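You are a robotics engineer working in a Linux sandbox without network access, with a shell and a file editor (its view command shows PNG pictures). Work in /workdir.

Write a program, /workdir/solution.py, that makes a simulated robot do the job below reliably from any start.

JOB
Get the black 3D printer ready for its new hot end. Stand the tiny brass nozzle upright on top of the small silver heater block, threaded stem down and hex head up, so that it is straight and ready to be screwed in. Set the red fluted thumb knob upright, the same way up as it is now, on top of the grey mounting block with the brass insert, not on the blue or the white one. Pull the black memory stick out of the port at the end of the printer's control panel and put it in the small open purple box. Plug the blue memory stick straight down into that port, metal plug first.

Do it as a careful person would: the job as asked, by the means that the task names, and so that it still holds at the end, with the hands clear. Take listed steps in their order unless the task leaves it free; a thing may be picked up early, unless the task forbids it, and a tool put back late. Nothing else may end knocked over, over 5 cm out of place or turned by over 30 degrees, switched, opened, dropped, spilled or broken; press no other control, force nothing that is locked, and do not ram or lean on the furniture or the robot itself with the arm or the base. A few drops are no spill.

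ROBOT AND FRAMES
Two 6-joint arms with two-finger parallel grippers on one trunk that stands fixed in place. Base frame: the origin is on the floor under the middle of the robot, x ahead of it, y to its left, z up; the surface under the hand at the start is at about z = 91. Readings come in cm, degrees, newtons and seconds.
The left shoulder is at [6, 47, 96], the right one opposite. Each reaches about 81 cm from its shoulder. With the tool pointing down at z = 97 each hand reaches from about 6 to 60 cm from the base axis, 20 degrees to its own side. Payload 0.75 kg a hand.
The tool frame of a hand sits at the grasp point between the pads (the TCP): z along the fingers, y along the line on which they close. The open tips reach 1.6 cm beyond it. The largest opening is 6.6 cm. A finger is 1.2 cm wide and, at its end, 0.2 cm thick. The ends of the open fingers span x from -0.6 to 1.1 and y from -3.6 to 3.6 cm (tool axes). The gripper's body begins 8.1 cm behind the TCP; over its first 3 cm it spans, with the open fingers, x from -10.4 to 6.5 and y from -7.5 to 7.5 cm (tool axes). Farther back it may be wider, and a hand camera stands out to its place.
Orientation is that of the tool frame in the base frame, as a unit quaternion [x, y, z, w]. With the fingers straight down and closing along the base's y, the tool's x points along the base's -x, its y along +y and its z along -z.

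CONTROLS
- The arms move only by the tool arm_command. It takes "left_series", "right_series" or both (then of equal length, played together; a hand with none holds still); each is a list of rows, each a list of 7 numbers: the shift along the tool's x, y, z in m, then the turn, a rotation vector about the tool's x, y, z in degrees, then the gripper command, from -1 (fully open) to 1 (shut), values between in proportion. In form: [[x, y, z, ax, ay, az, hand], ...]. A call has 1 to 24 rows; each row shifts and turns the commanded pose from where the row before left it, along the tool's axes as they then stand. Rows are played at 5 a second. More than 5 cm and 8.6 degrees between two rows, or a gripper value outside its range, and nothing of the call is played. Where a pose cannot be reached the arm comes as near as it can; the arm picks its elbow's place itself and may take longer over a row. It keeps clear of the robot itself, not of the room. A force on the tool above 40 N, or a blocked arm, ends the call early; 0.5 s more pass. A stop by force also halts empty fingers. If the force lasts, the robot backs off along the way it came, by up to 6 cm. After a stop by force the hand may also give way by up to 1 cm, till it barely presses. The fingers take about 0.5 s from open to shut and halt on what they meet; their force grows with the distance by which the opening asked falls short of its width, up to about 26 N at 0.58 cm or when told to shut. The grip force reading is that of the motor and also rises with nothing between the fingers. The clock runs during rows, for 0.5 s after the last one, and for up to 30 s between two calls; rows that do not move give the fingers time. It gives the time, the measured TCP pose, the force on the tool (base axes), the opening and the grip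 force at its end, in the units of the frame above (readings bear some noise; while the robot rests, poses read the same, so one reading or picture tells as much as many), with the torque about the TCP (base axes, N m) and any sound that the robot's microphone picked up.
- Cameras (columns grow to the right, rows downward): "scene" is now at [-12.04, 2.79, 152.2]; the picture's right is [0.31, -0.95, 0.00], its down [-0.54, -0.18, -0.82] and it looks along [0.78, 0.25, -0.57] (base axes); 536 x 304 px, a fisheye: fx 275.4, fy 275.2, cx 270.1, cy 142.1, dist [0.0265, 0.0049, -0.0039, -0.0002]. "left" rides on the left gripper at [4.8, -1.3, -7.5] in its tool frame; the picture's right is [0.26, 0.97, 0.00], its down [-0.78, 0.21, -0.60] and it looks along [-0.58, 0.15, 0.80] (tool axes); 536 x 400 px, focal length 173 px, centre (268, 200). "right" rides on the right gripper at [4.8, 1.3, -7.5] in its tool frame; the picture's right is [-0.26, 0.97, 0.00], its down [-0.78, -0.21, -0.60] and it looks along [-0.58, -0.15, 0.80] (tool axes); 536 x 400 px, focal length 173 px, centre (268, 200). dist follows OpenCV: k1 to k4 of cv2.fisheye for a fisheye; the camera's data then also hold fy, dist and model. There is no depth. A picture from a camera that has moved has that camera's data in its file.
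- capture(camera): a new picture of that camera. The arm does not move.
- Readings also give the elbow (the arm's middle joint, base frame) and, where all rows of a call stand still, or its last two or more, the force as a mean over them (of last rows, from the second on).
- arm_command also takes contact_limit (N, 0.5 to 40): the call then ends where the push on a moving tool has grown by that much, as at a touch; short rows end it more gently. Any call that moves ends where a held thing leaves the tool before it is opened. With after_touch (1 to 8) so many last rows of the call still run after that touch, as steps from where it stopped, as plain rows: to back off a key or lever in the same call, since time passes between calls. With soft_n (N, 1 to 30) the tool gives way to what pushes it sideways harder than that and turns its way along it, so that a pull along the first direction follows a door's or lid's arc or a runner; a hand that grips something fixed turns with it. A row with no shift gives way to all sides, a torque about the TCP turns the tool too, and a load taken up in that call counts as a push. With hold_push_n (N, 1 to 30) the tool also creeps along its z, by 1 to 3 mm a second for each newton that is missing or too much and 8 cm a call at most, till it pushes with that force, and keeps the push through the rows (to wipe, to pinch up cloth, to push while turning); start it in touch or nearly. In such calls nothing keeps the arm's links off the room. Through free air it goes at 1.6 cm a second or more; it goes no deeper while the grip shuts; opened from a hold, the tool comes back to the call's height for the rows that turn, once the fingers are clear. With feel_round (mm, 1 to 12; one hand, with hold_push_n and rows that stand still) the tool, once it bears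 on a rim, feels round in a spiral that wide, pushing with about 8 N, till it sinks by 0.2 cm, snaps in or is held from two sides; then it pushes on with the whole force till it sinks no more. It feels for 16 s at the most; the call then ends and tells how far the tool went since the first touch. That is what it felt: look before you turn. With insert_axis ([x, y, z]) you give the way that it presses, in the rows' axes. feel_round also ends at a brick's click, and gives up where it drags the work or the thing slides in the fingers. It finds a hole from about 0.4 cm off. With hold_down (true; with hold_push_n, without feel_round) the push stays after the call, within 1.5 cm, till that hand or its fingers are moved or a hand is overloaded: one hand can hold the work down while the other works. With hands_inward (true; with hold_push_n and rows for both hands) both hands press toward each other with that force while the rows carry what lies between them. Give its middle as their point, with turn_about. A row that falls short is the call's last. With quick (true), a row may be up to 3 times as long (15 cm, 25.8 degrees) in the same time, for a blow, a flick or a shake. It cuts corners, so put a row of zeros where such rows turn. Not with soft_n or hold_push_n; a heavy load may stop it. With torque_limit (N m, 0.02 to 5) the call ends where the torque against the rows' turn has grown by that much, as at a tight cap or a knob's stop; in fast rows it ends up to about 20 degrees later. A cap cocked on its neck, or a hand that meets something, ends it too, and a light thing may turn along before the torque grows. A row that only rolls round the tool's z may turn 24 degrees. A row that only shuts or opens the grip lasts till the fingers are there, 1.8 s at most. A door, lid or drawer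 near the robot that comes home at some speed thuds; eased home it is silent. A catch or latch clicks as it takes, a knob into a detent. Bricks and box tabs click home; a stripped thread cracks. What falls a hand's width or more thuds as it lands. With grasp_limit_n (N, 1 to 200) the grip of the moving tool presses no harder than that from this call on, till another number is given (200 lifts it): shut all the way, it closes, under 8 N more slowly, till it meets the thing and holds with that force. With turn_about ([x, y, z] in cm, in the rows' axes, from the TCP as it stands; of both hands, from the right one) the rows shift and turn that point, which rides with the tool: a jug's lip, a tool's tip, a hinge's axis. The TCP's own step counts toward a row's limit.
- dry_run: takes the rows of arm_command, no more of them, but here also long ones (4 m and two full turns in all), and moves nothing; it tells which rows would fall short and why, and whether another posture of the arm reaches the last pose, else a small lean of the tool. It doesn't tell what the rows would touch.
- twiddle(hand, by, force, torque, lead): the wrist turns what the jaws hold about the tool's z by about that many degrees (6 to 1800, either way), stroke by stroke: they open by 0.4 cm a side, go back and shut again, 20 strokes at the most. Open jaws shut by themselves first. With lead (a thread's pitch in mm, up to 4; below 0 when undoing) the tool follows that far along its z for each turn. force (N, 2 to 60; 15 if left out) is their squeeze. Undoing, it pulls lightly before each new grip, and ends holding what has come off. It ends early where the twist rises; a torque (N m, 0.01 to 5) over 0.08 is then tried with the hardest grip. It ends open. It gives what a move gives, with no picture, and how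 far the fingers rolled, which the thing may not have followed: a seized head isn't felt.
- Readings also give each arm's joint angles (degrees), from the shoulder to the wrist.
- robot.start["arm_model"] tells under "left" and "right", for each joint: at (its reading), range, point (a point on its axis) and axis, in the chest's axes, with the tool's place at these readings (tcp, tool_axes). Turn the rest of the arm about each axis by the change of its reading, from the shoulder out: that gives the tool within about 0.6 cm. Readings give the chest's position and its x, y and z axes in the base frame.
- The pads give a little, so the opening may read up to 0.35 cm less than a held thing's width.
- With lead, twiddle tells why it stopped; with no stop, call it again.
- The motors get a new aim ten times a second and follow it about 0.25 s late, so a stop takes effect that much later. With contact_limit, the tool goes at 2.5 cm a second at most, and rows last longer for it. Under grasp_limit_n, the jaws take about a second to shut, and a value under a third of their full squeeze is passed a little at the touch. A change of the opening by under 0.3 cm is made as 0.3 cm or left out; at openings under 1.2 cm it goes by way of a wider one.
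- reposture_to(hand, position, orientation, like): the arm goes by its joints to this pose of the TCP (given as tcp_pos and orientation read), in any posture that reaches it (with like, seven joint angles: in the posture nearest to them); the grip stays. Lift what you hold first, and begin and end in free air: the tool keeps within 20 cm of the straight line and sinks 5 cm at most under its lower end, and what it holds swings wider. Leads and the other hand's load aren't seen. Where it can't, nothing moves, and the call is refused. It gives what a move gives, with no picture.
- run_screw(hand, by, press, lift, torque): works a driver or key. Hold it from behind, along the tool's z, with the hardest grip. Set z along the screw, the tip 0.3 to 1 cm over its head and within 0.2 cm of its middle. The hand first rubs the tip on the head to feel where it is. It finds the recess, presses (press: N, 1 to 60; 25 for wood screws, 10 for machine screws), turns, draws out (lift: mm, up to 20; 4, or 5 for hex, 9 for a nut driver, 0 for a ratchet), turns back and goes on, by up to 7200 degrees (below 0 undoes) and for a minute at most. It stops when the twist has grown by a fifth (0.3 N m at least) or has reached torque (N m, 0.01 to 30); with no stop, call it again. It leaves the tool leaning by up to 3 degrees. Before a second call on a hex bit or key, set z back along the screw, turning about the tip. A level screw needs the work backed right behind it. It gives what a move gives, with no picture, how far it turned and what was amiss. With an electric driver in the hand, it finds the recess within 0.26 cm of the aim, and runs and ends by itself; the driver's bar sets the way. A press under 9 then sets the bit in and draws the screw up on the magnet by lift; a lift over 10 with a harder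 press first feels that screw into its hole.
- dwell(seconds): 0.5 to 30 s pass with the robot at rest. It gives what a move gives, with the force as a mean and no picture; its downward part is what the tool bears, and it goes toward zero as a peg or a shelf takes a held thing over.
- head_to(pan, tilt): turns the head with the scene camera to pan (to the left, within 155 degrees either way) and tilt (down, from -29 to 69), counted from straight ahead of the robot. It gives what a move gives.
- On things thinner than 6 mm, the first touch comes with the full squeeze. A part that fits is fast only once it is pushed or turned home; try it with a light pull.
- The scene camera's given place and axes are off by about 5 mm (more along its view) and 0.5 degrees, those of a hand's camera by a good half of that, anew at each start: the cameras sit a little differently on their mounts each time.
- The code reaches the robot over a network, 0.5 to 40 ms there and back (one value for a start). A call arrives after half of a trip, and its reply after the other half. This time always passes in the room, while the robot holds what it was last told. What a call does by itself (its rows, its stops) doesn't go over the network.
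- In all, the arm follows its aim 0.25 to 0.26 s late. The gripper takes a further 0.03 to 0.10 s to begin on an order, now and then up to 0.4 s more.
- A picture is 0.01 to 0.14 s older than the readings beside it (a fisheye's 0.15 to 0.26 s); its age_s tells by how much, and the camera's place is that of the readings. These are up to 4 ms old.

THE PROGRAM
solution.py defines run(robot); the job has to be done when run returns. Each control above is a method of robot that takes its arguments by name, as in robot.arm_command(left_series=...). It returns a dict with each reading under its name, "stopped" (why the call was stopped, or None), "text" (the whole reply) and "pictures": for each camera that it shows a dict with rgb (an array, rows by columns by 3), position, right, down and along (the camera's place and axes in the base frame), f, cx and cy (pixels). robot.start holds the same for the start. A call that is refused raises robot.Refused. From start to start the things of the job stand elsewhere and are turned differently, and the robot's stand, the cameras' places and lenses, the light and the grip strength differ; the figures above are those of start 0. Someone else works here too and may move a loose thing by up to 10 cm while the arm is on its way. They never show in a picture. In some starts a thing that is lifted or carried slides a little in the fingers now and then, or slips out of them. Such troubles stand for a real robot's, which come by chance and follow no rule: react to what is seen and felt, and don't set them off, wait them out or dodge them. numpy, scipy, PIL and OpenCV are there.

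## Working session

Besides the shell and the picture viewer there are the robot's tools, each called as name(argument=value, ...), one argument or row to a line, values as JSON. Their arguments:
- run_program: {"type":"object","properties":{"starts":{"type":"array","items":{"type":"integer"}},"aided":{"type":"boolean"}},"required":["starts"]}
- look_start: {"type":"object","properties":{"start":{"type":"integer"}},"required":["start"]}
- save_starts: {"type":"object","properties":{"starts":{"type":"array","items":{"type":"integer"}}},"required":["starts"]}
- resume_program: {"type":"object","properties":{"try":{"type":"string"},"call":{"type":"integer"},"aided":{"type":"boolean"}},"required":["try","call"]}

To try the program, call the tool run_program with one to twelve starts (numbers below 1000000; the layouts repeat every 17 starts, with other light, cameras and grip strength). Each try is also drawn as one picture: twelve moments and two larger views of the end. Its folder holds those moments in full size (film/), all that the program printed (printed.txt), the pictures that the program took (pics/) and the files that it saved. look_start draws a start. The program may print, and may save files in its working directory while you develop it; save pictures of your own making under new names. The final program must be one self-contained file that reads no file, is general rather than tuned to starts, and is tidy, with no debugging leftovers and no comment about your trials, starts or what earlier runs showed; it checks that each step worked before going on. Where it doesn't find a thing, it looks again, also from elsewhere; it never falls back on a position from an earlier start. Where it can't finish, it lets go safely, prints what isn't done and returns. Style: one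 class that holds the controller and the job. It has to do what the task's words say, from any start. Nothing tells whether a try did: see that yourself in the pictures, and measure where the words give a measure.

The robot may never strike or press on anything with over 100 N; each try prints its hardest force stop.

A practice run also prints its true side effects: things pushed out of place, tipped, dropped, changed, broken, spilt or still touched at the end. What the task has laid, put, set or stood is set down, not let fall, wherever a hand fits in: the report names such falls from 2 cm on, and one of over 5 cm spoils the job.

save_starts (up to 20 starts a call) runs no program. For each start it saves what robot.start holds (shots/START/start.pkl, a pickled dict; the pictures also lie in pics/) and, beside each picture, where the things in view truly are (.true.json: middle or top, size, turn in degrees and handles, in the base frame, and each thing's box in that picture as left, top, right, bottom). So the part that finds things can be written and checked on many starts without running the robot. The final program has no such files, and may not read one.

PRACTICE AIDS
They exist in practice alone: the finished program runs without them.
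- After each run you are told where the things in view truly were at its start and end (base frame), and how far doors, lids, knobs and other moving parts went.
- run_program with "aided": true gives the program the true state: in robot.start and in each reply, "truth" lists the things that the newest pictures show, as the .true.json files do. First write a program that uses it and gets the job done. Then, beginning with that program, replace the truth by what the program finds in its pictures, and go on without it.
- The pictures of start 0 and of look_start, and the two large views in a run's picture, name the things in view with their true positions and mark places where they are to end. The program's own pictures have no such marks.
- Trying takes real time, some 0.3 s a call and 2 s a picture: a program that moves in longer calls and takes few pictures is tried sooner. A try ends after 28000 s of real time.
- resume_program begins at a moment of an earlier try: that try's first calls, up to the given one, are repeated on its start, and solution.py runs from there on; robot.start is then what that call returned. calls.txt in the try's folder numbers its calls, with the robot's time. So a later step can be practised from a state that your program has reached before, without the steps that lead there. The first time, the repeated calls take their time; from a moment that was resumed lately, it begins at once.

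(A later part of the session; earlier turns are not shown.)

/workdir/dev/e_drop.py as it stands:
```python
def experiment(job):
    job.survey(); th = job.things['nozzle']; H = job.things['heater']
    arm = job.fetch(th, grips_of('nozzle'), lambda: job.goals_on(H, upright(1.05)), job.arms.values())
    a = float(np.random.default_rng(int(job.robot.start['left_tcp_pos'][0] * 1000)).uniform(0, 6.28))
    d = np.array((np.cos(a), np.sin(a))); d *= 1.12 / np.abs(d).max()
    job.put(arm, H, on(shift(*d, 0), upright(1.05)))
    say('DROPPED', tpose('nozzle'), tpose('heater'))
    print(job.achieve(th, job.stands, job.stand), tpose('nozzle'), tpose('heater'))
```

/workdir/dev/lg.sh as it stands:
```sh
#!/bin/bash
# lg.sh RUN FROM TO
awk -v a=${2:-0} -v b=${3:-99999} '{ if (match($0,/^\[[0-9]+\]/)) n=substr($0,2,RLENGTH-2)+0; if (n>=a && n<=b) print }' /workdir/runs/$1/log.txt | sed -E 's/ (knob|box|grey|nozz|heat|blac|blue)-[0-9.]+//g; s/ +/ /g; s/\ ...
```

```bash
cd /workdir; F='s/ (prin|box|knob|grey|blac|blue)[-*][0-9.]+(\[[^]]*\])?//g'; W=170 dev/lg.sh 020_start9 34 | sed -E "$F" | grep -v "sank\|view \(left\|right\|scene\)\( F\)\?$\|^ \|^$\|^\[[0-9]*\] [a-z ]*(\|Error\|view" | head -90
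```

```text
[35] lowered nozzle c[51.7, 7.4, 93.1] tilt 1 yaw -106.0 z[92.1, 94.1]
[38] DROPPED nozzle c[51.3, 8.7, 91.4] tilt 84 yaw 175.0 z[90.6, 92.1] heater c[52.9, 7.7, 91.5] tilt 0 yaw -17.0 z[91.0, 92.1]
[38] == stands nozzle False nozzle c[51.3, 8.7, 91.4] tilt 84 yaw 175.0 z[90.6, 92.1]
[38] ==== stand
[38] plan nozzle left 7.2 z [0.06 -0.69 -0.72] xz 0.7 -> [0.47 -0.48 -0.74]
[45] settled [-0.1 0.15 -1.14 0.71 1.49 -0.14] tip [51.29 8.43 92.88] F [3.7, -1.2, 6.3] w 1.90
[50] glided [0.13 -0.19 0.83 -0.74 -0.75 0.35] tip [50.97 11.28 95.12] F [17.4, -9.4, -3.2] w 1.90 
[50] PRINT Trouble: the fingers missed the nozzle.
[50] File "solution.py", line 1690, in stand
[50] find nozzle 0.50
[53] == stands nozzle False nozzle c[51.3, 8.7, 91.4] tilt 84 yaw 175.0 z[90.6, 92.1]
[53] ==== stand
[53] find heater 0.45
[61] plan nozzle left 9.9 z [0.07 -0.77 -0.63] xz -0.8 -> [0.14 -0.56 -0.82]
[61] plan nozzle left 12.0 z [0.06 -0.69 -0.72] xz 0.7 -> [0.06 -0.69 -0.72]
[61] plan nozzle left 10.8 z [0.07 -0.77 -0.63] xz -0.8 -> [0.59 -0.5 -0.63]
[61] plan nozzle left 9.6 z [0.07 -0.77 -0.63] xz -0.8 -> [0.77 0.07 -0.63]
[61] plan nozzle left 10.1 z [0.07 -0.77 -0.63] xz -0.8 -> [-0.5 -0.59 -0.63]
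[61] ==== dislodge nozzle c[51.3, 8.7, 91.4] tilt 84 yaw 175.0 z[90.6, 92.1] heater c[53.0, 7.4, 91.5] tilt 0 yaw -16.0 z[91.0, 92.1]
[66] settled [0.04 -0. -0.69 0.13 0.92 0.43] tip [51.99 9.45 92.31] F [-1.4, -0.5, 4.0] w 0.00
[69] glided [-0.05 0.04 -0.51 0.06 0.15 0.06] tip [48.33 8.05 92.13] F [17.4, -11.5, -0.5] w 0.00 
[70] dislodged True nozzle c[51.3, 8.7, 91.4] tilt 84 yaw 175.0 z[90.6, 92.1] heater c[53.0, 7.4, 91.5] tilt 0 yaw -16.0 z[91.0, 92.1]
[70] find nozzle 0.00
[72] plan nozzle left 7.0 z [0.05 -0.69 -0.72] xz 0.7 -> [0.47 -0.48 -0.74]
[79] settled [-0.01 0.09 -0.86 0.54 0.74 -0.44] tip [51.16 8.47 92.6] F [-1.0, 1.8, 3.3] w 1.92
[85] glided [-0.08 0.12 -0.25 -0.27 0.14 0.16] tip [50.89 11.14 95.61] F [15.6, -8.6, -3.4] w 1.90 
[85] PRINT Trouble: the fingers missed the nozzle.
[85] File "solution.py", line 1690, in stand
[85] ==== unload
[85] find nozzle 0.50
[88] == stands nozzle False nozzle c[51.1, 7.6, 91.4] tilt 84 yaw -169.0 z[90.6, 92.1]
[88] ==== stand
[88] plan nozzle left 9.8 z [0.28 -0.73 -0.63] xz -0.8 -> [0.14 -0.56 -0.82]
[88] plan nozzle left 11.1 z [0.28 -0.73 -0.63] xz -0.8 -> [0.28 -0.73 -0.63]
[88] plan nozzle left 9.8 z [0.28 -0.73 -0.63] xz -0.8 -> [0.71 -0.32 -0.63]
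[88] plan nozzle left 9.9 z [0.28 -0.73 -0.63] xz -0.8 -> [0.73 0.28 -0.63]
[88] plan nozzle left 9.9 z [0.28 -0.73 -0.63] xz -0.8 -> [-0.32 -0.71 -0.63]
[88] ==== dislodge nozzle c[51.1, 7.6, 91.4] tilt 84 yaw -169.0 z[90.6, 92.1] heater c[53.2, 7.2, 91.5] tilt 0 yaw -17.0 z[91.0, 92.1]
[97] settled [0.05 -0.07 -0.57 -0.54 -0.16 0.13] tip [51.93 6.17 92.34] F [-6.8, -7.9, 2.7] w 0.00
[101] glided [-0.96 0.82 0.17 0.69 0.21 0.67] tip [49.88 7.85 91.61] F [-8.8, -18.4, 1.6] w 0.00 
[102] dislodged True nozzle c[50.9, 8.0, 91.4] tilt 84 yaw -171.0 z[90.6, 92.1] heater c[53.1, 7.7, 91.5] tilt 0 yaw -20.0 z[91.0, 92.1]
[102] find nozzle 0.00
[106] plan nozzle left 2.8 z [0.19 -0.57 -0.8] xz 0.6 -> [0.73 -0.21 -0.65]
[113] settled [-0.13 0.1 -1.03 0.7 1. -0.01] tip [50.94 7.85 92.68] F [-13.2, 9.5, 0.7] w 1.97
[118] find heater 0.61
[119] STOP stopped in row 19 (left hand): the held thing left the tool; the commanded pose is now the measured one clock: 225.1
[119] PRINT Trouble: the nozzle slipped out of the fingers.
[119] ~~~~~~~~~~~~~~^^^^^^^^^^^^^^^^^^^^^^^^^^^^^^^^^^^^^^^^^^^^^^^^^^^^
[119] find nozzle 0.00
[121] == stands nozzle False nozzle c[44.8, 6.2, 91.4] tilt 84 yaw -118.0 z[90.6, 92.1]
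[121] ==== stand
[121] find heater 0.73
[125] plan nozzle left 2.3 z [0.52 -0.17 -0.84] xz -0.5 -> [-0.17 -0.52 -0.84]
[125] plan nozzle left 1.7 z [0.52 -0.17 -0.84] xz -0.5 -> [0.25 -0.49 -0.84]
[125] plan nozzle left 2.8 z [0.61 -0.2 -0.77] xz -0.6 -> [-0.2 -0.61 -0.77]
[125] plan nozzle left 2.7 z [0.61 -0.2 -0.77] xz -0.6 -> [-0.2 -0.61 -0.77]
[132] settled [-0.08 0.09 -0.87 1.03 0.52 0.34] tip [45.32 5.87 92.35] F [-0.2, -1.2, 2.2] w 1.94
[138] load True slid [-0.09 -0.09 0.73 -0.02 -16.77 -0.32] err [-0.34 -0.36 -0.23] tilt 69.4 84
[140] load True slid [-0.03 0.02 -0.03 -0.07 0.69 -0.1] err [-0.25 -0.3 -0.27] tilt 85.3 99
[143] settled [0.01 0.06 -0.96 0.52 0.58 0.12] tip [38.66 -1.26 92.5] F [1.4, -2.3, 4.8] w 0.80
[145] lowered nozzle c[39.0, -0.6, 91.5] tilt 100 yaw -179.0 z[90.7, 92.3]
[148] plan nozzle right 4.9 z [0.12 0.46 -0.88] xz 0.5 -> [0.74 0.37 -0.56]
[157] settled [-0.11 -0.14 -1.24 -1.06 1.07 0.03] tip [38.99 -0.58 92.81] F [-9.8, -9.0, 0.8] w 1.90
[164] STOP stopped in row 4 (right hand): the held thing left the tool; the commanded pose is now the measured one clock: 304.4
[164] PRINT Trouble: the nozzle slipped out of the fingers.
[164] ^^^^^^
[164] ==== unload
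[164] find nozzle 0.00
[168] == stands nozzle False nozzle c[51.1, 22.4, 91.4] tilt 84 yaw -66.0 z[90.6, 92.1]
[168] ==== stand
[168] plan nozzle left 4.3 z [-0.13 -0.09 -0.99] xz 0.2 -> [-0.03 -0.15 -0.99]
[168] plan nozzle left 7.2 z [-0.23 -0.16 -0.96] xz -0.3 -> [0.16 -0.23 -0.96]
[168] plan nozzle left 4.5 z [-0.13 -0.09 -0.99] xz 0.2 -> [0.15 -0.03 -0.99]
[168] plan nozzle left 2.7 z [0.45 0.31 -0.84] xz -0.5 -> [-0.1 -0.54 -0.84]
[168] plan nozzle left 2.2 z [0.45 0.31 -0.84] xz -0.5 -> [0.31 -0.45 -0.84]
[174] settled [-0.09 0.04 -1.11 0.61 1.08 0.01] tip [51.85 22.5 92.6] F [0.2, -0.9, 5.1] w 1.94
[180] load True slid [0.06 -0.13 0.1 -0.06 -1.19 -0.38] err [-0.22 -0.27 -0.08] tilt 85.6 85
[182] load True slid [0.01 0.01 0.02 -0.08 -1.23 -0.16] err [-0.3 -0.23 -0.04] tilt 83.2 83
[183] settled [-0.02 0.08 -0.83 0.91 0.62 0.05] tip [38.82 -1.66 92.31] F [-14.7, 15.7, -2.6] w 0.80
[186] lowered nozzle c[39.1, -0.8, 91.6] tilt 86 yaw 167.0 z[90.9, 92.3]
[189] plan nozzle right 5.2 z [0.09 0.49 -0.87] xz 0.5 -> [0.33 0.76 -0.56]
[197] settled [-0.04 -0.07 -0.92 -0.71 0.56 -0.07] tip [38.97 -1. 92.27] F [-11.0, -13.4, -0.5] w 1.90
[202] STOP stopped in row 13 (right hand): the held thing left the tool; the commanded pose is now the measured one clock: 375.9
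[202] PRINT Trouble: the nozzle slipped out of the fingers.
[202] ^^^^^^
[202] find nozzle 0.00
[204] == stands nozzle False nozzle c[49.8, -9.0, 91.4] tilt 84 yaw -33.0 z[90.6, 92.1]
[204] ==== stand
[204] ==== dislodge nozzle c[49.8, -9.0, 91.4] tilt 84 yaw -33.0 z[90.6, 92.1] heater c[53.4, 7.6, 91.5] tilt 0 yaw -21.0 z[91.0, 92.1]
[204] dislodged False nozzle c[49.8, -9.0, 91.4] tilt 84 yaw -33.0 z[90.6, 92.1] heater c[53.4, 7.6, 91.5] tilt 0 yaw -21.0 z[91.0, 92.1]
```

```bash
cd /workdir; F='s/ (prin|box|knob|grey|blac|blue)[-*][0-9.]+(\[[^]]*\])?//g'; W=170 dev/lg.sh 020_start11 34 | sed -E "$F" | grep -v "sank\|^ \|^$" | head -30;  W=170 dev/lg.sh 020_start3 14 | sed -E "$F" | grep -v "sank\|^ \|^$" | head -16; grep -h dislodge runs/020*/log.txt | cut -c1-150
```

```text
[36] load True slid [-0. -0.06 -0.02 0.54 0.31 -0.31] err [0.11 -0.02 -0.07] tilt 0.6 4
[36] view right heat*0.80[0.13 0. 0.03]
[38] load True slid [-0.01 -0.02 -0.02 0.49 0.27 -0.28] err [0.08 -0.05 0.03] tilt 2.5 5
[38] view right heat*0.80[0.13 -0. 0.03]
[39] settled [-0.09 -0.08 -1.18 -0.42 1.05 -0.24] tip [61.1 -15.24 93.94] F [-4.2, -1.2, 4.3] w 0.69
[41] lowered nozzle c[60.7, -15.4, 93.1] tilt 3 yaw -28.0 z[92.1, 94.1]
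[44] view right F nozz*0.84[0.13 -0.04 -0.01] heat*0.80[0.13 -0.01 0.03]
[44] DROPPED nozzle c[62.7, -14.3, 91.4] tilt 84 yaw 177.0 z[90.6, 92.1] heater c[60.7, -16.7, 91.5] tilt 0 yaw 11.0 z[91.0, 92.1]
[44] == stands nozzle False nozzle c[62.7, -14.3, 91.4] tilt 84 yaw 177.0 z[90.6, 92.1]
[44] ==== stand
[44] ==== dislodge nozzle c[62.7, -14.3, 91.4] tilt 84 yaw 177.0 z[90.6, 92.1] heater c[60.7, -16.7, 91.5] tilt 0 yaw 11.0 z[91.0, 92.1]
[48] settled [0.05 -0.07 -0.56 -0.62 0.84 -0.09] tip [64.06 -15.51 92.18] F [-4.8, -2.5, 3.8] w 0.00
[50] glided [-0.24 -0.22 -0.22 0.16 0.4 -0.19] tip [62.35 -11.89 91.84] F [-23.3, -15.8, -3.1] w 0.00 
[51] dislodged True nozzle c[61.9, -13.5, 91.4] tilt 84 yaw -175.0 z[90.6, 92.1] heater c[60.7, -16.7, 91.5] tilt 0 yaw 11.0 z[91.0, 92.1]
[51] find nozzle 0.00
[53] view right nozz*0.86[0.09 0.01 -0.01] heat*0.80[0.14 -0.01 0.03]
[53] ==== dislodge nozzle c[61.9, -13.5, 91.4] tilt 84 yaw -175.0 z[90.6, 92.1] heater c[60.7, -16.7, 91.5] tilt 0 yaw 11.0 z[91.0, 92.1]
[59] settled [0.03 0.03 -0.34 -0.23 -0.03 -0.18] tip [63.27 -14.81 91.96] F [3.9, 1.8, 4.3] w 0.00
[61] glided [-0.1 0.11 -0.2 -0.11 0.03 0.34] tip [61.4 -11.43 91.82] F [-17.5, -14.0, -0.7] w 0.00 
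[62] dislodged True nozzle c[60.7, -12.5, 91.4] tilt 84 yaw -170.0 z[90.6, 92.1] heater c[60.7, -16.7, 91.5] tilt 0 yaw 11.0 z[91.0, 92.1]
[62] find nozzle 0.00
[64] view right nozz*0.86[0.14 -0.05 -0.01] heat*0.80[0.15 -0.02 0.03]
[64] ==== dislodge nozzle c[60.7, -12.5, 91.4] tilt 84 yaw -170.0 z[90.6, 92.1] heater c[60.7, -16.7, 91.5] tilt 0 yaw 11.0 z[91.0, 92.1]
[64] dislodged False nozzle c[60.7, -12.5, 91.4] tilt 84 yaw -170.0 z[90.6, 92.1] heater c[60.7, -16.7, 91.5] tilt 0 yaw 11.0 z[91.0, 92.1]
[64] PRINT Trouble: the nozzle cannot be reached.
[64] )
LookupError: the nozzle cannot be reached
[64] ==== unload
[64] PRINT False nozzle c[60.7, -12.5, 91.4] tilt 84 yaw -170.0 z[90.6, 92.1] heater c[60.7, -16.7, 91.5] tilt 0 yaw 11.0 z[91.0, 92.1]
[64] PRINT calls 64 pics 18 clock 134 real 216 cpu 42
[15] view left nozz*0.92[-0.07 -0.35 -0.01] heat*0.75[-0.12 -0.44 0.06]
[15] plan nozzle left 1.2 z [0.07 -0.35 -0.93] xz -0.4 -> [0.24 -0.27 -0.93]
[18] view left nozz*0.97[-0.08 -0.32 -0.01] heat*0.75[-0.13 -0.41 0.06]
[20] view left F nozz*0.98[-0.08 -0.31 -0.01]
[21] settled [0.01 -0.01 -1.01 0.6 0.59 0.03] tip [35.55 5.41 92.84] F [-1.4, 1.6, 5.0] w 1.96
[25] Traceback (most recent call last):
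RuntimeError: the nozzle cannot be brought to its place as it is held
[25] PRINT calls 25 pics 11 clock 62 real 105 cpu 19
[25] left zero [0.12 -0.22 0.51 -1.7 -0.88 3.41] base [0.21 0.07 0.08 -0.15 -0.07 0.01] mount [-0.01 -0.02 -0.37 -0.12 -0.21 -0.16]
[25] right zero [0.69 0.21 -0.27 -3.82 1.91 -0.5] base [0.1 -0. -0.07 -0.06 -0. 0.06] mount [-0.03 -0.09 0.15 0.11 0.06 0.05]
[25] final printer 1.00 [-0.19 -0.5] knob 0.98 [-0.04 -0.4 -0.01] box 0.78 [-0.18 -0.41 0.02] blue stick 0.70 [0.09 -0.34 0.06] grey block 0.82 [-0.04 -0.53 -0.01] nozzle
[44] ==== dislodge nozzle c[62.7, -14.3, 91.4] tilt 84 yaw 177.0 z[90.6, 92.1] heater c[60.7, -16.7, 91.5] tilt 0 yaw 11.0 z[91.0, 92.1]
[51] dislodged True nozzle c[61.9, -13.5, 91.4] tilt 84 yaw -175.0 z[90.6, 92.1] heater c[60.7, -16.7, 91.5] tilt 0 yaw 11.0 z[91.0, 92.1]
[53] ==== dislodge nozzle c[61.9, -13.5, 91.4] tilt 84 yaw -175.0 z[90.6, 92.1] heater c[60.7, -16.7, 91.5] tilt 0 yaw 11.0 z[91.0, 92.1]
[62] dislodged True nozzle c[60.7, -12.5, 91.4] tilt 84 yaw -170.0 z[90.6, 92.1] heater c[60.7, -16.7, 91.5] tilt 0 yaw 11.0 z[91.0, 92.1]
[64] ==== dislodge nozzle c[60.7, -12.5, 91.4] tilt 84 yaw -170.0 z[90.6, 92.1] heater c[60.7, -16.7, 91.5] tilt 0 yaw 11.0 z[91.0, 92.1]
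[64] dislodged False nozzle c[60.7, -12.5, 91.4] tilt 84 yaw -170.0 z[90.6, 92.1] heater c[60.7, -16.7, 91.5] tilt 0 yaw 11.0 z[91.0, 92.1]
[40] ==== dislodge nozzle c[43.1, -2.0, 91.4] tilt 84 yaw -68.0 z[90.6, 92.1] heater c[45.1, -2.3, 91.5] tilt 0 yaw 63.0 z[91.0, 92.1]
[49] dislodged True nozzle c[43.0, -2.9, 91.4] tilt 84 yaw -62.0 z[90.6, 92.1] heater c[45.1, -2.3, 91.5] tilt 0 yaw 64.0 z[91.0, 92.1]
[43] ==== dislodge nozzle c[63.2, -26.7, 91.4] tilt 84 yaw 25.0 z[90.6, 92.1] heater c[65.9, -27.0, 91.5] tilt 0 yaw -36.0 z[91.0, 92.1]
[52] dislodged True nozzle c[64.0, -25.8, 91.4] tilt 84 yaw 19.0 z[90.6, 92.1] heater c[65.9, -27.0, 91.5] tilt 0 yaw -36.0 z[91.0, 92.1]
[54] ==== dislodge nozzle c[64.0, -25.8, 91.4] tilt 84 yaw 19.0 z[90.6, 92.1] heater c[65.9, -27.0, 91.5] tilt 0 yaw -36.0 z[91.0, 92.1]
[61] dislodged True nozzle c[55.8, -26.0, 91.4] tilt 84 yaw -95.0 z[90.8, 91.9] heater c[65.9, -27.0, 91.5] tilt 0 yaw -36.0 z[91.0, 92.1]
[61] ==== dislodge nozzle c[51.3, 8.7, 91.4] tilt 84 yaw 175.0 z[90.6, 92.1] heater c[53.0, 7.4, 91.5] tilt 0 yaw -16.0 z[91.0, 92.1]
[70] dislodged True nozzle c[51.3, 8.7, 91.4] tilt 84 yaw 175.0 z[90.6, 92.1] heater c[53.0, 7.4, 91.5] tilt 0 yaw -16.0 z[91.0, 92.1]
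[88] ==== dislodge nozzle c[51.1, 7.6, 91.4] tilt 84 yaw -169.0 z[90.6, 92.1] heater c[53.2, 7.2, 91.5] tilt 0 yaw -17.0 z[91.0, 92.1]
[102] dislodged True nozzle c[50.9, 8.0, 91.4] tilt 84 yaw -171.0 z[90.6, 92.1] heater c[53.1, 7.7, 91.5] tilt 0 yaw -20.0 z[91.0, 92.1]
[204] ==== dislodge nozzle c[49.8, -9.0, 91.4] tilt 84 yaw -33.0 z[90.6, 92.1] heater c[53.4, 7.6, 91.5] tilt 0 yaw -21.0 z[91.0, 92.1]
[204] dislodged False nozzle c[49.8, -9.0, 91.4] tilt 84 yaw -33.0 z[90.6, 92.1] heater c[53.4, 7.6, 91.5] tilt 0 yaw -21.0 z[91.0, 92.1]
```

```bash
cd /workdir; for s in 0 2 5 13 50 9; do echo "-- $s"; awk '/DROPPED/{f=1} f' runs/020_start$s/log.txt | grep "open 0.00\|load \|STOP\|lowered" | sed -E 's/ +/ /g; s/F \[[^]]*\]//' | cut -c1-130; done
```

```text
-- 0
[61] open 0.00 tip [47.73 14.46 92.05]  w 0.70
[64] load True slid [0.08 0.07 0.03 0.07 0.72 0.04] err [ 0.04 -0.44 -0.04] tilt 0.9 2
[66] load True slid [-0.01 -0.01 -0.02 0.28 0.18 -0.04] err [ 0.08 -0.49 -0.02] tilt 0.2 2
[68] load True slid [ 0.03 0.01 0.03 0.26 0.03 -0.01] err [ 0.13 -0.47 -0.07] tilt 2.9 4
[76] lowered nozzle c[47.4, 13.6, 93.1] tilt 0 yaw 152.0 z[92.1, 94.1]
-- 2
[41] open 0.00 tip [39.21 -1.34 97.82]  w 0.00
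[67] open 0.00 tip [43.68 -2.71 91.58]  w 0.72
[71] load False slid [ 0. 0. 0. -0. 0. -0.] err [ 0.36 -0.05 -0.13] tilt 0.4 5
[80] load False slid [ 0. 0. 0. -0. 0. -0.] err [ 0.26 0.06 -0.17] tilt 0.7 4
[82] load False slid [ 0. 0. 0. -0. 0. -0.] err [ 0.28 0.13 -0.25] tilt 2.8 7
[86] lowered nozzle c[46.2, -2.2, 93.1] tilt 3 yaw 22.0 z[92.1, 94.1]
-- 5
[44] open 0.00 tip [ 65.83 -26.37 99.91]  w 0.00
[55] open 0.00 tip [ 57.26 -26.34 105.66]  w 0.00
[73] open 0.00 tip [ 56.43 -26.14 91.56]  w 0.78
[77] load True slid [-0.09 0.02 -0.05 -0.16 -0.54 0.14] err [ 0.52 -0.14 0.13] tilt 0.7 1
[79] load True slid [ 0.02 -0.02 0.01 -0.09 -0.02 0.15] err [ 0.6 -0.19 0.12] tilt 2.3 4
[82] lowered nozzle c[66.1, -26.9, 93.1] tilt 2 yaw 86.0 z[92.1, 94.1]
-- 13
[47] open 0.00 tip [42.52 8.75 91.01]  w 0.78
[51] load True slid [-0. 0.15 -0.07 -0.1 0.39 0.35] err [-0.16 0.1 0.14] tilt 86.8 84
[53] load True slid [-0. 0.02 -0.01 -0.01 0.37 0.23] err [-0.27 0.06 0.03] tilt 88.0 85
[57] lowered nozzle c[34.4, 0.2, 91.4] tilt 84 yaw -100.0 z[90.7, 92.1]
[73] open 0.00 tip [33.98 0.23 91.45]  w 0.78
[76] load True slid [-0.05 -0.08 -0.03 0.41 -0.03 -0.34] err [-0.28 0.22 0.12] tilt 0.4 8
[78] load True slid [-0.01 0. -0.01 0.31 0.27 -0.38] err [-0.23 0.22 0.07] tilt 1.5 9
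[81] lowered nozzle c[42.2, 12.6, 93.1] tilt 8 yaw -152.0 z[92.1, 94.2]
-- 50
[50] open 0.00 tip [45.25 1.7 91.58]  w 0.78
[54] load False slid [0. 0. 0. 0. 0. 0.] err [-0.42 0.02 0.17] tilt 1.3 4
[56] load True slid [ 0.09 -0.08 0.09 0.29 0.27 -0.12] err [-0.54 -0.05 -0.06] tilt 11.6 10
[58] load True slid [-0.02 -0. -0.02 0.28 -0.34 -0.24] err [-0.53 -0.05 -0.06] tilt 21.9 20
[60] load False slid [0. 0. 0. 0. 0. 0.] err [-0.5 0.02 -0.01] tilt 0.5 4
[62] load True slid [ 0.02 -0.02 0.03 0.15 -0.13 -0.1 ] err [-0.53 -0.04 -0.04] tilt 11.0 9
[64] load True slid [-0.02 0.02 -0.03 0.21 -0.22 -0.21] err [-0.56 -0.03 -0.07] tilt 22.3 20
[66] load False slid [ 0. 0. 0. 0. -0. -0.] err [-0.58 -0.03 0. ] tilt 0.4 4
[68] load False slid [ 0. 0. 0. 0. -0. -0.] err [-0.52 -0.05 -0.01] tilt 2.5 5
[71] lowered nozzle c[47.8, 2.2, 93.1] tilt 3 yaw -87.0 z[92.1, 94.1]
-- 9
[62] open 0.00 tip [49.09 8.03 98.46]  w 0.00
[83] open 0.00 tip [51.14 8.51 91.5 ]  w 0.00
[89] open 0.00 tip [ 20.33 -43.57 107.35]  w 0.00
[117] open 0.00 tip [50.97 7.75 91.53]  w 0.82
[119] STOP stopped in row 19 (left hand): the held thing left the tool; the commanded pose is now the measured one clock: 225.1
[135] open 0.00 tip [45.25 6.12 91.36]  w 0.80
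[138] load True slid [ -0.09 -0.09 0.73 -0.02 -16.77 -0.32] err [-0.34 -0.36 -0.23] tilt 69.4 84
[140] load True slid [-0.03 0.02 -0.03 -0.07 0.69 -0.1 ] err [-0.25 -0.3 -0.27] tilt 85.3 99
[145] lowered nozzle c[39.0, -0.6, 91.5] tilt 100 yaw -179.0 z[90.7, 92.3]
[161] open 0.00 tip [39.04 -0.8 91.37]  w 0.82
[164] STOP stopped in row 4 (right hand): the held thing left the tool; the commanded pose is now the measured one clock: 304.4
[177] open 0.00 tip [51.68 22.54 91.42]  w 0.80
[180] load True slid [ 0.06 -0.13 0.1 -0.06 -1.19 -0.38] err [-0.22 -0.27 -0.08] tilt 85.6 85
[182] load True slid [ 0.01 0.01 0.02 -0.08 -1.23 -0.16] err [-0.3 -0.23 -0.04] tilt 83.2 83
[186] lowered nozzle c[39.1, -0.8, 91.6] tilt 86 yaw 167.0 z[90.9, 92.3]
[200] open 0.00 tip [39.03 -1. 91.38]  w 0.80
[202] STOP stopped in row 13 (right hand): the held thing left the tool; the commanded pose is now the measured one clock: 375.9
```

```bash
cd /workdir; ls; ls dev dev/src; wc -l dev/src/*; cat dev/build.sh
```

```text
dev
pics
runs
shots
solution.py
start0
tabl.py
v
dev:
bak1
bak2
bak3
bak4
base.py
build.sh
cal1.py
chk.py
debug.py
det1.py
det_eval.py
det_set.py
det_try.py
e1.py
e2.py
e3.py
e4.py
e_drop.py
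e_feel.py
e_port.py
e_push.py
e_sticks.py
fing.py
fr.py
fr2.py
fr3.py
grav.py
heat_eval.py
heat_set.py
hooks.py
kin1.py
kin2.py
lag.py
lg.sh
lib.py
mock.py
mont.py
plan_test.py
plot.py
plug_eval.py
prn.py
replay.py
score_crop.py
score_eval.py
score_set.py
shp.py
shp2.py
src
sub.py
sum.py
why.py

dev/src:
00_head.py
10_geometry.py
20_shapes.py
30_vision.py
35_bundle.py
40_reach.py
50_see.py
60_move.py
70_handle.py
80_job.py
90_main.py
   13 dev/src/00_head.py
  210 dev/src/10_geometry.py
  150 dev/src/20_shapes.py
  266 dev/src/30_vision.py
  100 dev/src/35_bundle.py
  179 dev/src/40_reach.py
  254 dev/src/50_see.py
  163 dev/src/60_move.py
  299 dev/src/70_handle.py
  274 dev/src/80_job.py
    4 dev/src/90_main.py
 1912 total
#!/bin/bash
# build.sh            -> final solution.py ; build.sh dev [experiment.py] -> with logging
cd /workdir
python3 - "$@" <<'P'
import glob,sys
fs=sorted(glob.glob('dev/src/*.py')); out=''
for f in fs:
    t=open(f).read(); n=int(f.split('/')[-1][:2])
    out+=t+('\n' if n==0 else '\n\n' if n<50 else '')
if len(sys.argv)>1:
    d=open('dev/debug.py').read()
    import os
    h=open('dev/hooks.py').read() if os.path.exists('dev/hooks.py') else ''
    out+=d.replace('#HOOKS',h+(open(sys.argv[2]).read() if len(sys.argv)>2 else ''))
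open('solution.py','w').write(out); compile(out,'solution.py','exec'); print(len(out.split('\n')),'lines')
P
```

```bash
cd /workdir; cat dev/src/70_handle*
```

```text
    # ------------------------------------------------------------ finding, planning, taking and putting

    def find(self, thing):
        """Make sure where a thing lies: look closely where it seems to be, then all over the bench."""
        if thing.merit >= SURE:
            return
        examined = []
        for wanted in self.search(thing):
            while thing.spot and wanted < thing.merit < SURE and len(examined) < 15:
                place, middle = thing.spot, apply(thing.spot.pose, thing.centre)
                looks = sum(norm(middle - point) < 2.5 for point in examined)
                if looks >= 3 and thing.merit > 0.6:
                    thing.merit, thing.last_place = SURE, middle
                elif looks < 3:
                    examined.append(middle)
                    self.view_from(middle, self.arms.values(), 8, (0, 50, -50)[looks])
                if thing.merit < SURE and (looks >= 3 or not thing.spot):
                    thing.refuted.append(place.pose[:3, 3])
                    self.forget(thing)
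            if thing.merit >= SURE:
                return
        raise LookupError(f"the {thing.name} is nowhere to be seen")

    def search(self, thing):
        """Look from one place after another. Yields the merit from which a find is worth a closer look."""
        yield 0.48
        if thing.last_place is not None:
            for yaw in (0, 45):
                self.view_from(thing.last_place, self.arms.values(), 15, yaw)
                yield 0.55
        for arm in self.arms.values():
            self.park(arm)
        self.look("scene")
        yield 0.55
        places = ((1, 4), (-9, 8), (12, 10), (-8, 26), (10, 28), (-10, -8))
        for yaw, (x, y), arm in itertools.product((0, 45, -45), places, self.arms.values()):
            self.view_from(apply(self.things["printer"].spot.pose, (x, y, 1)), [arm], 14, yaw)
            yield 0.55 if yaw == 0 else 0.4

    def plan(self, thing, pose, grips, goals, arms):
        """The easiest arm, grip and goal for taking a thing from a pose to one of the goals, if any."""
        grips, obstacles, plans = fitting(grips, pose), self.bodies(thing.name), []
        tools = pose @ grips.poses
        shunned = sum(4 * np.exp(-norm((tools - failed)[:, :3, :3].reshape(-1, 9)) ** 2) for failed in thing.failed_grips)
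        for arm in arms:
            taking = grips.cost + shunned + ease(arm, tools, grips.width + GAP, obstacles, grips.slant)
            live = np.flatnonzero(np.isfinite(taking))
            taking = taking[live] + 0.004 * sweep(arm.joints, above(arm, tools[live], HOVER))
            way = self.best_goal(arm, select(grips, live), taking, goals, obstacles)
            if way:
                plans.append(SimpleNamespace(arm=arm, thing=thing, **vars(way)))
        return min(plans, key=lambda plan: plan.cost, default=None)

    @staticmethod
    def best_goal(arm, grips, spent, goals, obstacles):
        """The cheapest pair of a grip and a goal. The likeliest are tried first."""
        tools = (goals.poses[:, None] @ grips.poses).reshape(-1, 4, 4)
        known = (goals.cost[:, None] + spent).ravel()
        hopes, best = known + effort(arm, readings_for(arm, tools)), None
        order = np.argsort(hopes)[:min(np.isfinite(hopes).sum(), 4000)]
        for first in range(0, len(order), 100):
            batch = order[first:first + 100]
            if best and best.cost < hopes[batch[0]] + 0.2:
                break
            goal, grip = np.divmod(batch, len(spent))
            costs = known[batch] + ease(arm, tools[batch], grips.width[grip] + GAP, obstacles)
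            k = costs.argmin()
            if costs[k] < (best.cost if best else np.inf):
                best = SimpleNamespace(cost=costs[k], grip=grips.poses[grip[k]], width=grips.width[grip[k]],
                                       slant=grips.slant[grip[k]], goal=goals.poses[goal[k]])
        return best

    def free_places(self):
        """Frames on the bench with nothing around them, the most open and central first."""
        printer = self.things["printer"].spot.pose
        points = self.grid[::8, ::8].reshape(-1, 3)
        leeway = np.minimum(0.25 * cv2.distanceTransform(self.bare.astype(np.uint8), cv2.DIST_L2, 3)[::8, ::8].ravel(),
                            distance(self.bodies(), points + Z) - 1)
        far = np.max([norm(points - arm.shoulder) for arm in self.arms.values()], 0)
        costs = np.where((leeway > 1.5) & (apply(invert(printer), points)[:, 0] > -13),
                         far / 4 + np.maximum(4 - leeway, 0), np.inf)
        places = []
        while np.isfinite(costs).any() and len(places) < 8:
            places.append(shift(*points[costs.argmin()]))
            costs[norm(points - places[-1][:3, 3]) < 5] = np.inf
        return places

    def plan_relay(self, thing, grips, goals, arms):
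        """A plan to put a thing down elsewhere on the bench, from where it can go on to its goals."""
        pose, plans = thing.spot.pose, []
        standing = abs(pose[2, 2]) > 0.7 and "stick" not in thing.name
        for place in self.free_places():
            for yaws in [range(0, 360, 15)] if standing else [[yaw] for yaw in range(0, 360, 45)]:
                stops = choices(place @ turn("z", np.array(yaws) * DEG) @ grounded(thing, pose))
                onward = self.plan(thing, stops.poses[0], grips, goals, arms)
                first = onward and self.plan(thing, pose, grips_of(thing.name), stops, self.arms.values())
                if first:
                    first.cost, first.stops = first.cost + onward.cost + 3, stops
                    plans.append(first)
            if len(plans) >= 4:
                break
        return min(plans, key=lambda plan: plan.cost, default=None)

    def fetch(self, thing, grips, goals, arms):
        """Take a thing into a hand that can bring it to its goals; goals() tells where they now are."""
        watched = None
        for _ in range(8):
            targets = goals()
            self.find(thing)
            plan = self.plan(thing, thing.spot.pose, grips, targets, arms)
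            relay = self.plan_relay(thing, grips, targets, arms) if not plan or plan.cost > 9 else None
            plan = min(filter(None, (plan, relay)), key=lambda plan: plan.cost, default=None)
            if (not plan or thing.tumbled and thing.failed_grips) and self.dislodge(thing):
                continue
            if not plan:
                raise LookupError(f"the {thing.name} cannot be reached")
            arm, place, pose = plan.arm, thing.spot, thing.spot.pose
            self.open_to(arm, plan.width + GAP)
            self.travel(arm, above(arm, pose @ plan.grip, HOVER, plan.slant))
            view = self.look(arm.hand)
            if thing.spot is not place or norm(pose_error(pose, place.pose)[:3]) > 1:
                continue
            if thing.seen is not view and watched is None:
                watched, thing.merit = place, 0.5
                continue
            if "stick" not in thing.name and abs(pose[2, 2]) > 0.7:
                plan.grip = invert(place.pose) @ frame(pose[:3, :3], place.pose[:3, 3]) @ plan.grip
            self.follow(arm, [above(arm, place.pose @ plan.grip, LIFT, plan.slant)], 1.2)
            self.look(arm.hand)
            tool = place.pose @ plan.grip
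            if thing.spot is not place:
                self.rise(arm, tool, plan.slant)
                continue
            if self.height_over(arm, tool) < LIFT + 1.3:
                self.close_in(arm, tool)
            self.grasp(arm, thing, place.pose, plan.grip, plan.width)
            self.rise(arm, tool, plan.slant)
            if plan is not relay:
                return arm
            self.put(arm, None, relay.stops)
        raise RuntimeError(f"the {thing.name} could not be taken")

    def shoves(self, thing):
        """Ways to push a hemmed-in thing into the open with shut fingers: cost, arm, first tool pose and push."""
        points, obstacles = apply(thing.spot.pose, thing.body[0].points), self.bodies(thing.name)
        gap = distance(obstacles, points).min()
        for heading in range(0, 360, 20) if gap < 2 else ():
            ahead, aside = turn("z", heading * DEG)[:3, :2].T
            leeway = [distance(obstacles, points + length * ahead).min() for length in (0.5, 1, 2, 3)]
            if min(leeway) < min(gap, 0) - 0.15:
                continue
            tools = pinch(points.mean(0) + np.outer((-0.45, 0, 0.45), aside), heading + np.arange(-135, 136, 45),
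                          range(-30, 61, 15), 0)
            tips = apply(tools, TIP)
            tools[:, :3, 3] += (np.outer((points @ ahead).min() - 0.55 - (tips @ ahead).max(1), ahead)
                                + np.outer(BENCH + 0.25 - tips[..., 2].min(1), Z))
            for arm in self.arms.values():
                costs = np.mean([ease(arm, shift(*length * ahead) @ tools, np.zeros(len(tools)),
                                      obstacles if length else self.bodies()) for length in (0, 1.3, 2.6, 4)], 0)
                costs += 2 * (1 - np.abs(tools[:, :3, 1] @ ahead)) - min(leeway[-1], 3)
                if np.isfinite(costs.min()):
                    yield costs.min(), arm, tools[costs.argmin()], 4 * ahead

    def dislodge(self, thing):
        """Free a thing that the fingers cannot get round. Returns whether there was a way to."""
        way = min(self.shoves(thing), key=lambda way: way[0], default=None)
        if way:
            _, arm, tool, push = way
            self.open_to(arm, 0)
            self.travel(arm, above(arm, tool, HOVER))
            self.follow(arm, [above(arm, tool, LIFT)], 1.2)
            self.close_in(arm, tool)
            self.glide(arm, shift(*push) @ tool, 0.5)
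            self.lose(thing, apply(thing.spot.pose, thing.centre) + 0.8 * push)
            self.rise(arm, self.tool(arm))
        return bool(way)

    def close_in(self, arm, tool):
        """Come down to a tool pose, unless something is in the way."""
        blocked = self.settle(arm, tool)
        for short in (0.25, 0, 0):
            depth = self.height_over(arm, tool) - short
            if not blocked and depth > 0.12:
                blocked = self.sink(arm, depth) < depth - 0.5

    def grasp(self, arm, thing, pose, grip, width):
        """Close in on a thing at a pose, shut the fingers and check what they hold."""
        tool = pose @ grip
        offset = apply(self.tool(arm), PAD) - apply(tool, PAD)
        blocked = norm(np.maximum(offset, (-np.inf, -np.inf, 0))) > 0.45
        if not blocked:
            self.open_to(arm, 0)
        if blocked or abs(arm.width - width + 0.1) > 0.35:
            thing.failed_grips.append(tool)
            thing.merit = min(thing.merit, 0.5)
            self.open_to(arm, width + GAP)
            self.glide(arm, shift(z=1) @ self.tool(arm) @ shift(z=-4))
            raise RuntimeError(f"the fingers missed the {thing.name}")
        slid = pose_error(invert(grip), invert(self.tool(arm)) @ pose) * (1, 0, 1, 0, 1, 0)
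        arm.load = SimpleNamespace(thing=thing, pose=nudge(invert(grip), slid), width=width, rest=grounded(thing, pose))
        thing.spot = None

    def rise(self, arm, tool, slant=0.0):
        """Leave a place the way the hand came."""
        lift = max((NEAR if slant else LIFT) - self.height_over(arm, tool), 0.5)
        path = [raised(arm, arm.joints, lift), above(arm, tool, LIFT, slant), above(arm, tool, HOVER, slant)]
        if self.follow(arm, path if slant else path[::2], 1.2):
            raise RuntimeError("the hand is held back")

    def way_to(self, arm, goals):
        """The easiest goal for an arm's load, as it is held."""
        load = arm.load
        way = self.best_goal(arm, choices(invert(load.pose)[None], 0.0, load.width), np.zeros(1), goals,
                             self.bodies(load.thing.name))
        if not way:
            raise RuntimeError(f"the {load.thing.name} cannot be brought to its place as it is held")
        return way

    def hover(self, arm, target, goals):
        """Carry the load over the easiest of its goals, which lie in the frame of a target if one is given.

        Returns that goal.
        """
        load, watched = arm.load, False
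        for _ in range(6):
            if target:
                self.find(target)
            place = target and target.spot
            base = place.pose if target else np.eye(4)
            way = self.way_to(arm, on(base, goals))
            self.travel(arm, above(arm, way.goal @ way.grip, HOVER))
            view = self.look(arm.hand)
            if target and target.spot is place and target.seen is not view and not watched and target.name != "printer":
                watched, target.merit = True, 0.5
            elif not target or target.spot is place and norm(pose_error(way.grip, invert(load.pose))[3:]) < 10 * DEG:
                return shift(*place.pose[:3, 3] - base[:3, 3]) @ way.goal if target else way.goal
        raise RuntimeError(f"the {target.name} does not stay in place")

    def put(self, arm, target, goals):
        """Set the load down at one of its goals, let go and look at it."""
        load, goal = arm.load, self.hover(arm, target, goals)
        place, base = target and target.spot, target and target.spot.pose
        self.follow(arm, [above(arm, goal @ invert(load.pose), LIFT)], 1.2)
        self.look(arm.hand)
        if target and target.spot is not place:
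            self.rise(arm, goal @ invert(load.pose))
            return self.put(arm, target, goals)
        if target:
            goal = shift(*place.pose[:3, 3] - base[:3, 3]) @ goal
        tool = goal @ invert(load.pose)
        self.settle(arm, tool)
        self.lower(arm, tool)
        self.let_go(arm)
        self.rise(arm, self.tool(arm))
        return self.look(arm.hand)

    def lower(self, arm, tool):
        """Come down on a tool pose until the load bears. A halt short of the pose may be friction, so it has to last."""
        self.sink(arm, self.height_over(arm, tool) - 0.1)
        halts = 0
        for _ in range(9):
            halts = halts + 1 if self.sink(arm, 0.2) < 0.07 else 0
            if halts > np.clip(self.height_over(arm, tool) // 0.12, 0, 2):
                break

    def press(self, arm, steps):
        """Go on down until so many short steps in a row have only added force, about 2 N each."""
        gains = []
        while len(gains) < steps + 8 and (len(gains) < steps or sum(gains[-steps:]) > 0.1):
            gains.append(self.sink(arm, 0.25))

    def let_go(self, arm):
        load, arm.load = arm.load, None
        thing, pose = load.thing, self.tool(arm) @ load.pose
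        self.open_to(arm, load.width + GAP)
        thing.spot, thing.merit = spot(pose, (0.3, 0.3, 0.15), (4, 4, 20)), 0.5
        thing.last_place, thing.tumbled, thing.refuted, thing.failed_grips = apply(pose, thing.centre), True, [], []

    def unload(self):
        """Put whatever a hand still holds down on the bare bench, if possible the way it lay."""
        for arm in self.arms.values():
            if arm.load:
                thing, headings = arm.load.thing, np.arange(0, 360, 30)
                rests = (laid(thing, 0, headings) if "stick" in thing.name
                         else choices(turn("z", headings * DEG) @ arm.load.rest))
                as_held = turn("z", headings * DEG) @ grounded(thing, self.tool(arm) @ arm.load.pose)
                poses, costs = np.concatenate([rests.poses, as_held]), np.r_[rests.cost, np.full(len(as_held), 20)]
                places = np.reshape(self.free_places(), (-1, 1, 4, 4))
                self.put(arm, None, choices((places @ poses).reshape(-1, 4, 4),
                                            np.add.outer(0.3 * np.arange(len(places)), costs).ravel()))

    def abandon(self, arm):
        """Lower the load right where it is until it bears, and let go."""
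        for _ in range(40):
            if self.sink(arm, 0.8) < 0.2:
                break
        self.let_go(arm)
        self.rise(arm, self.tool(arm))
```

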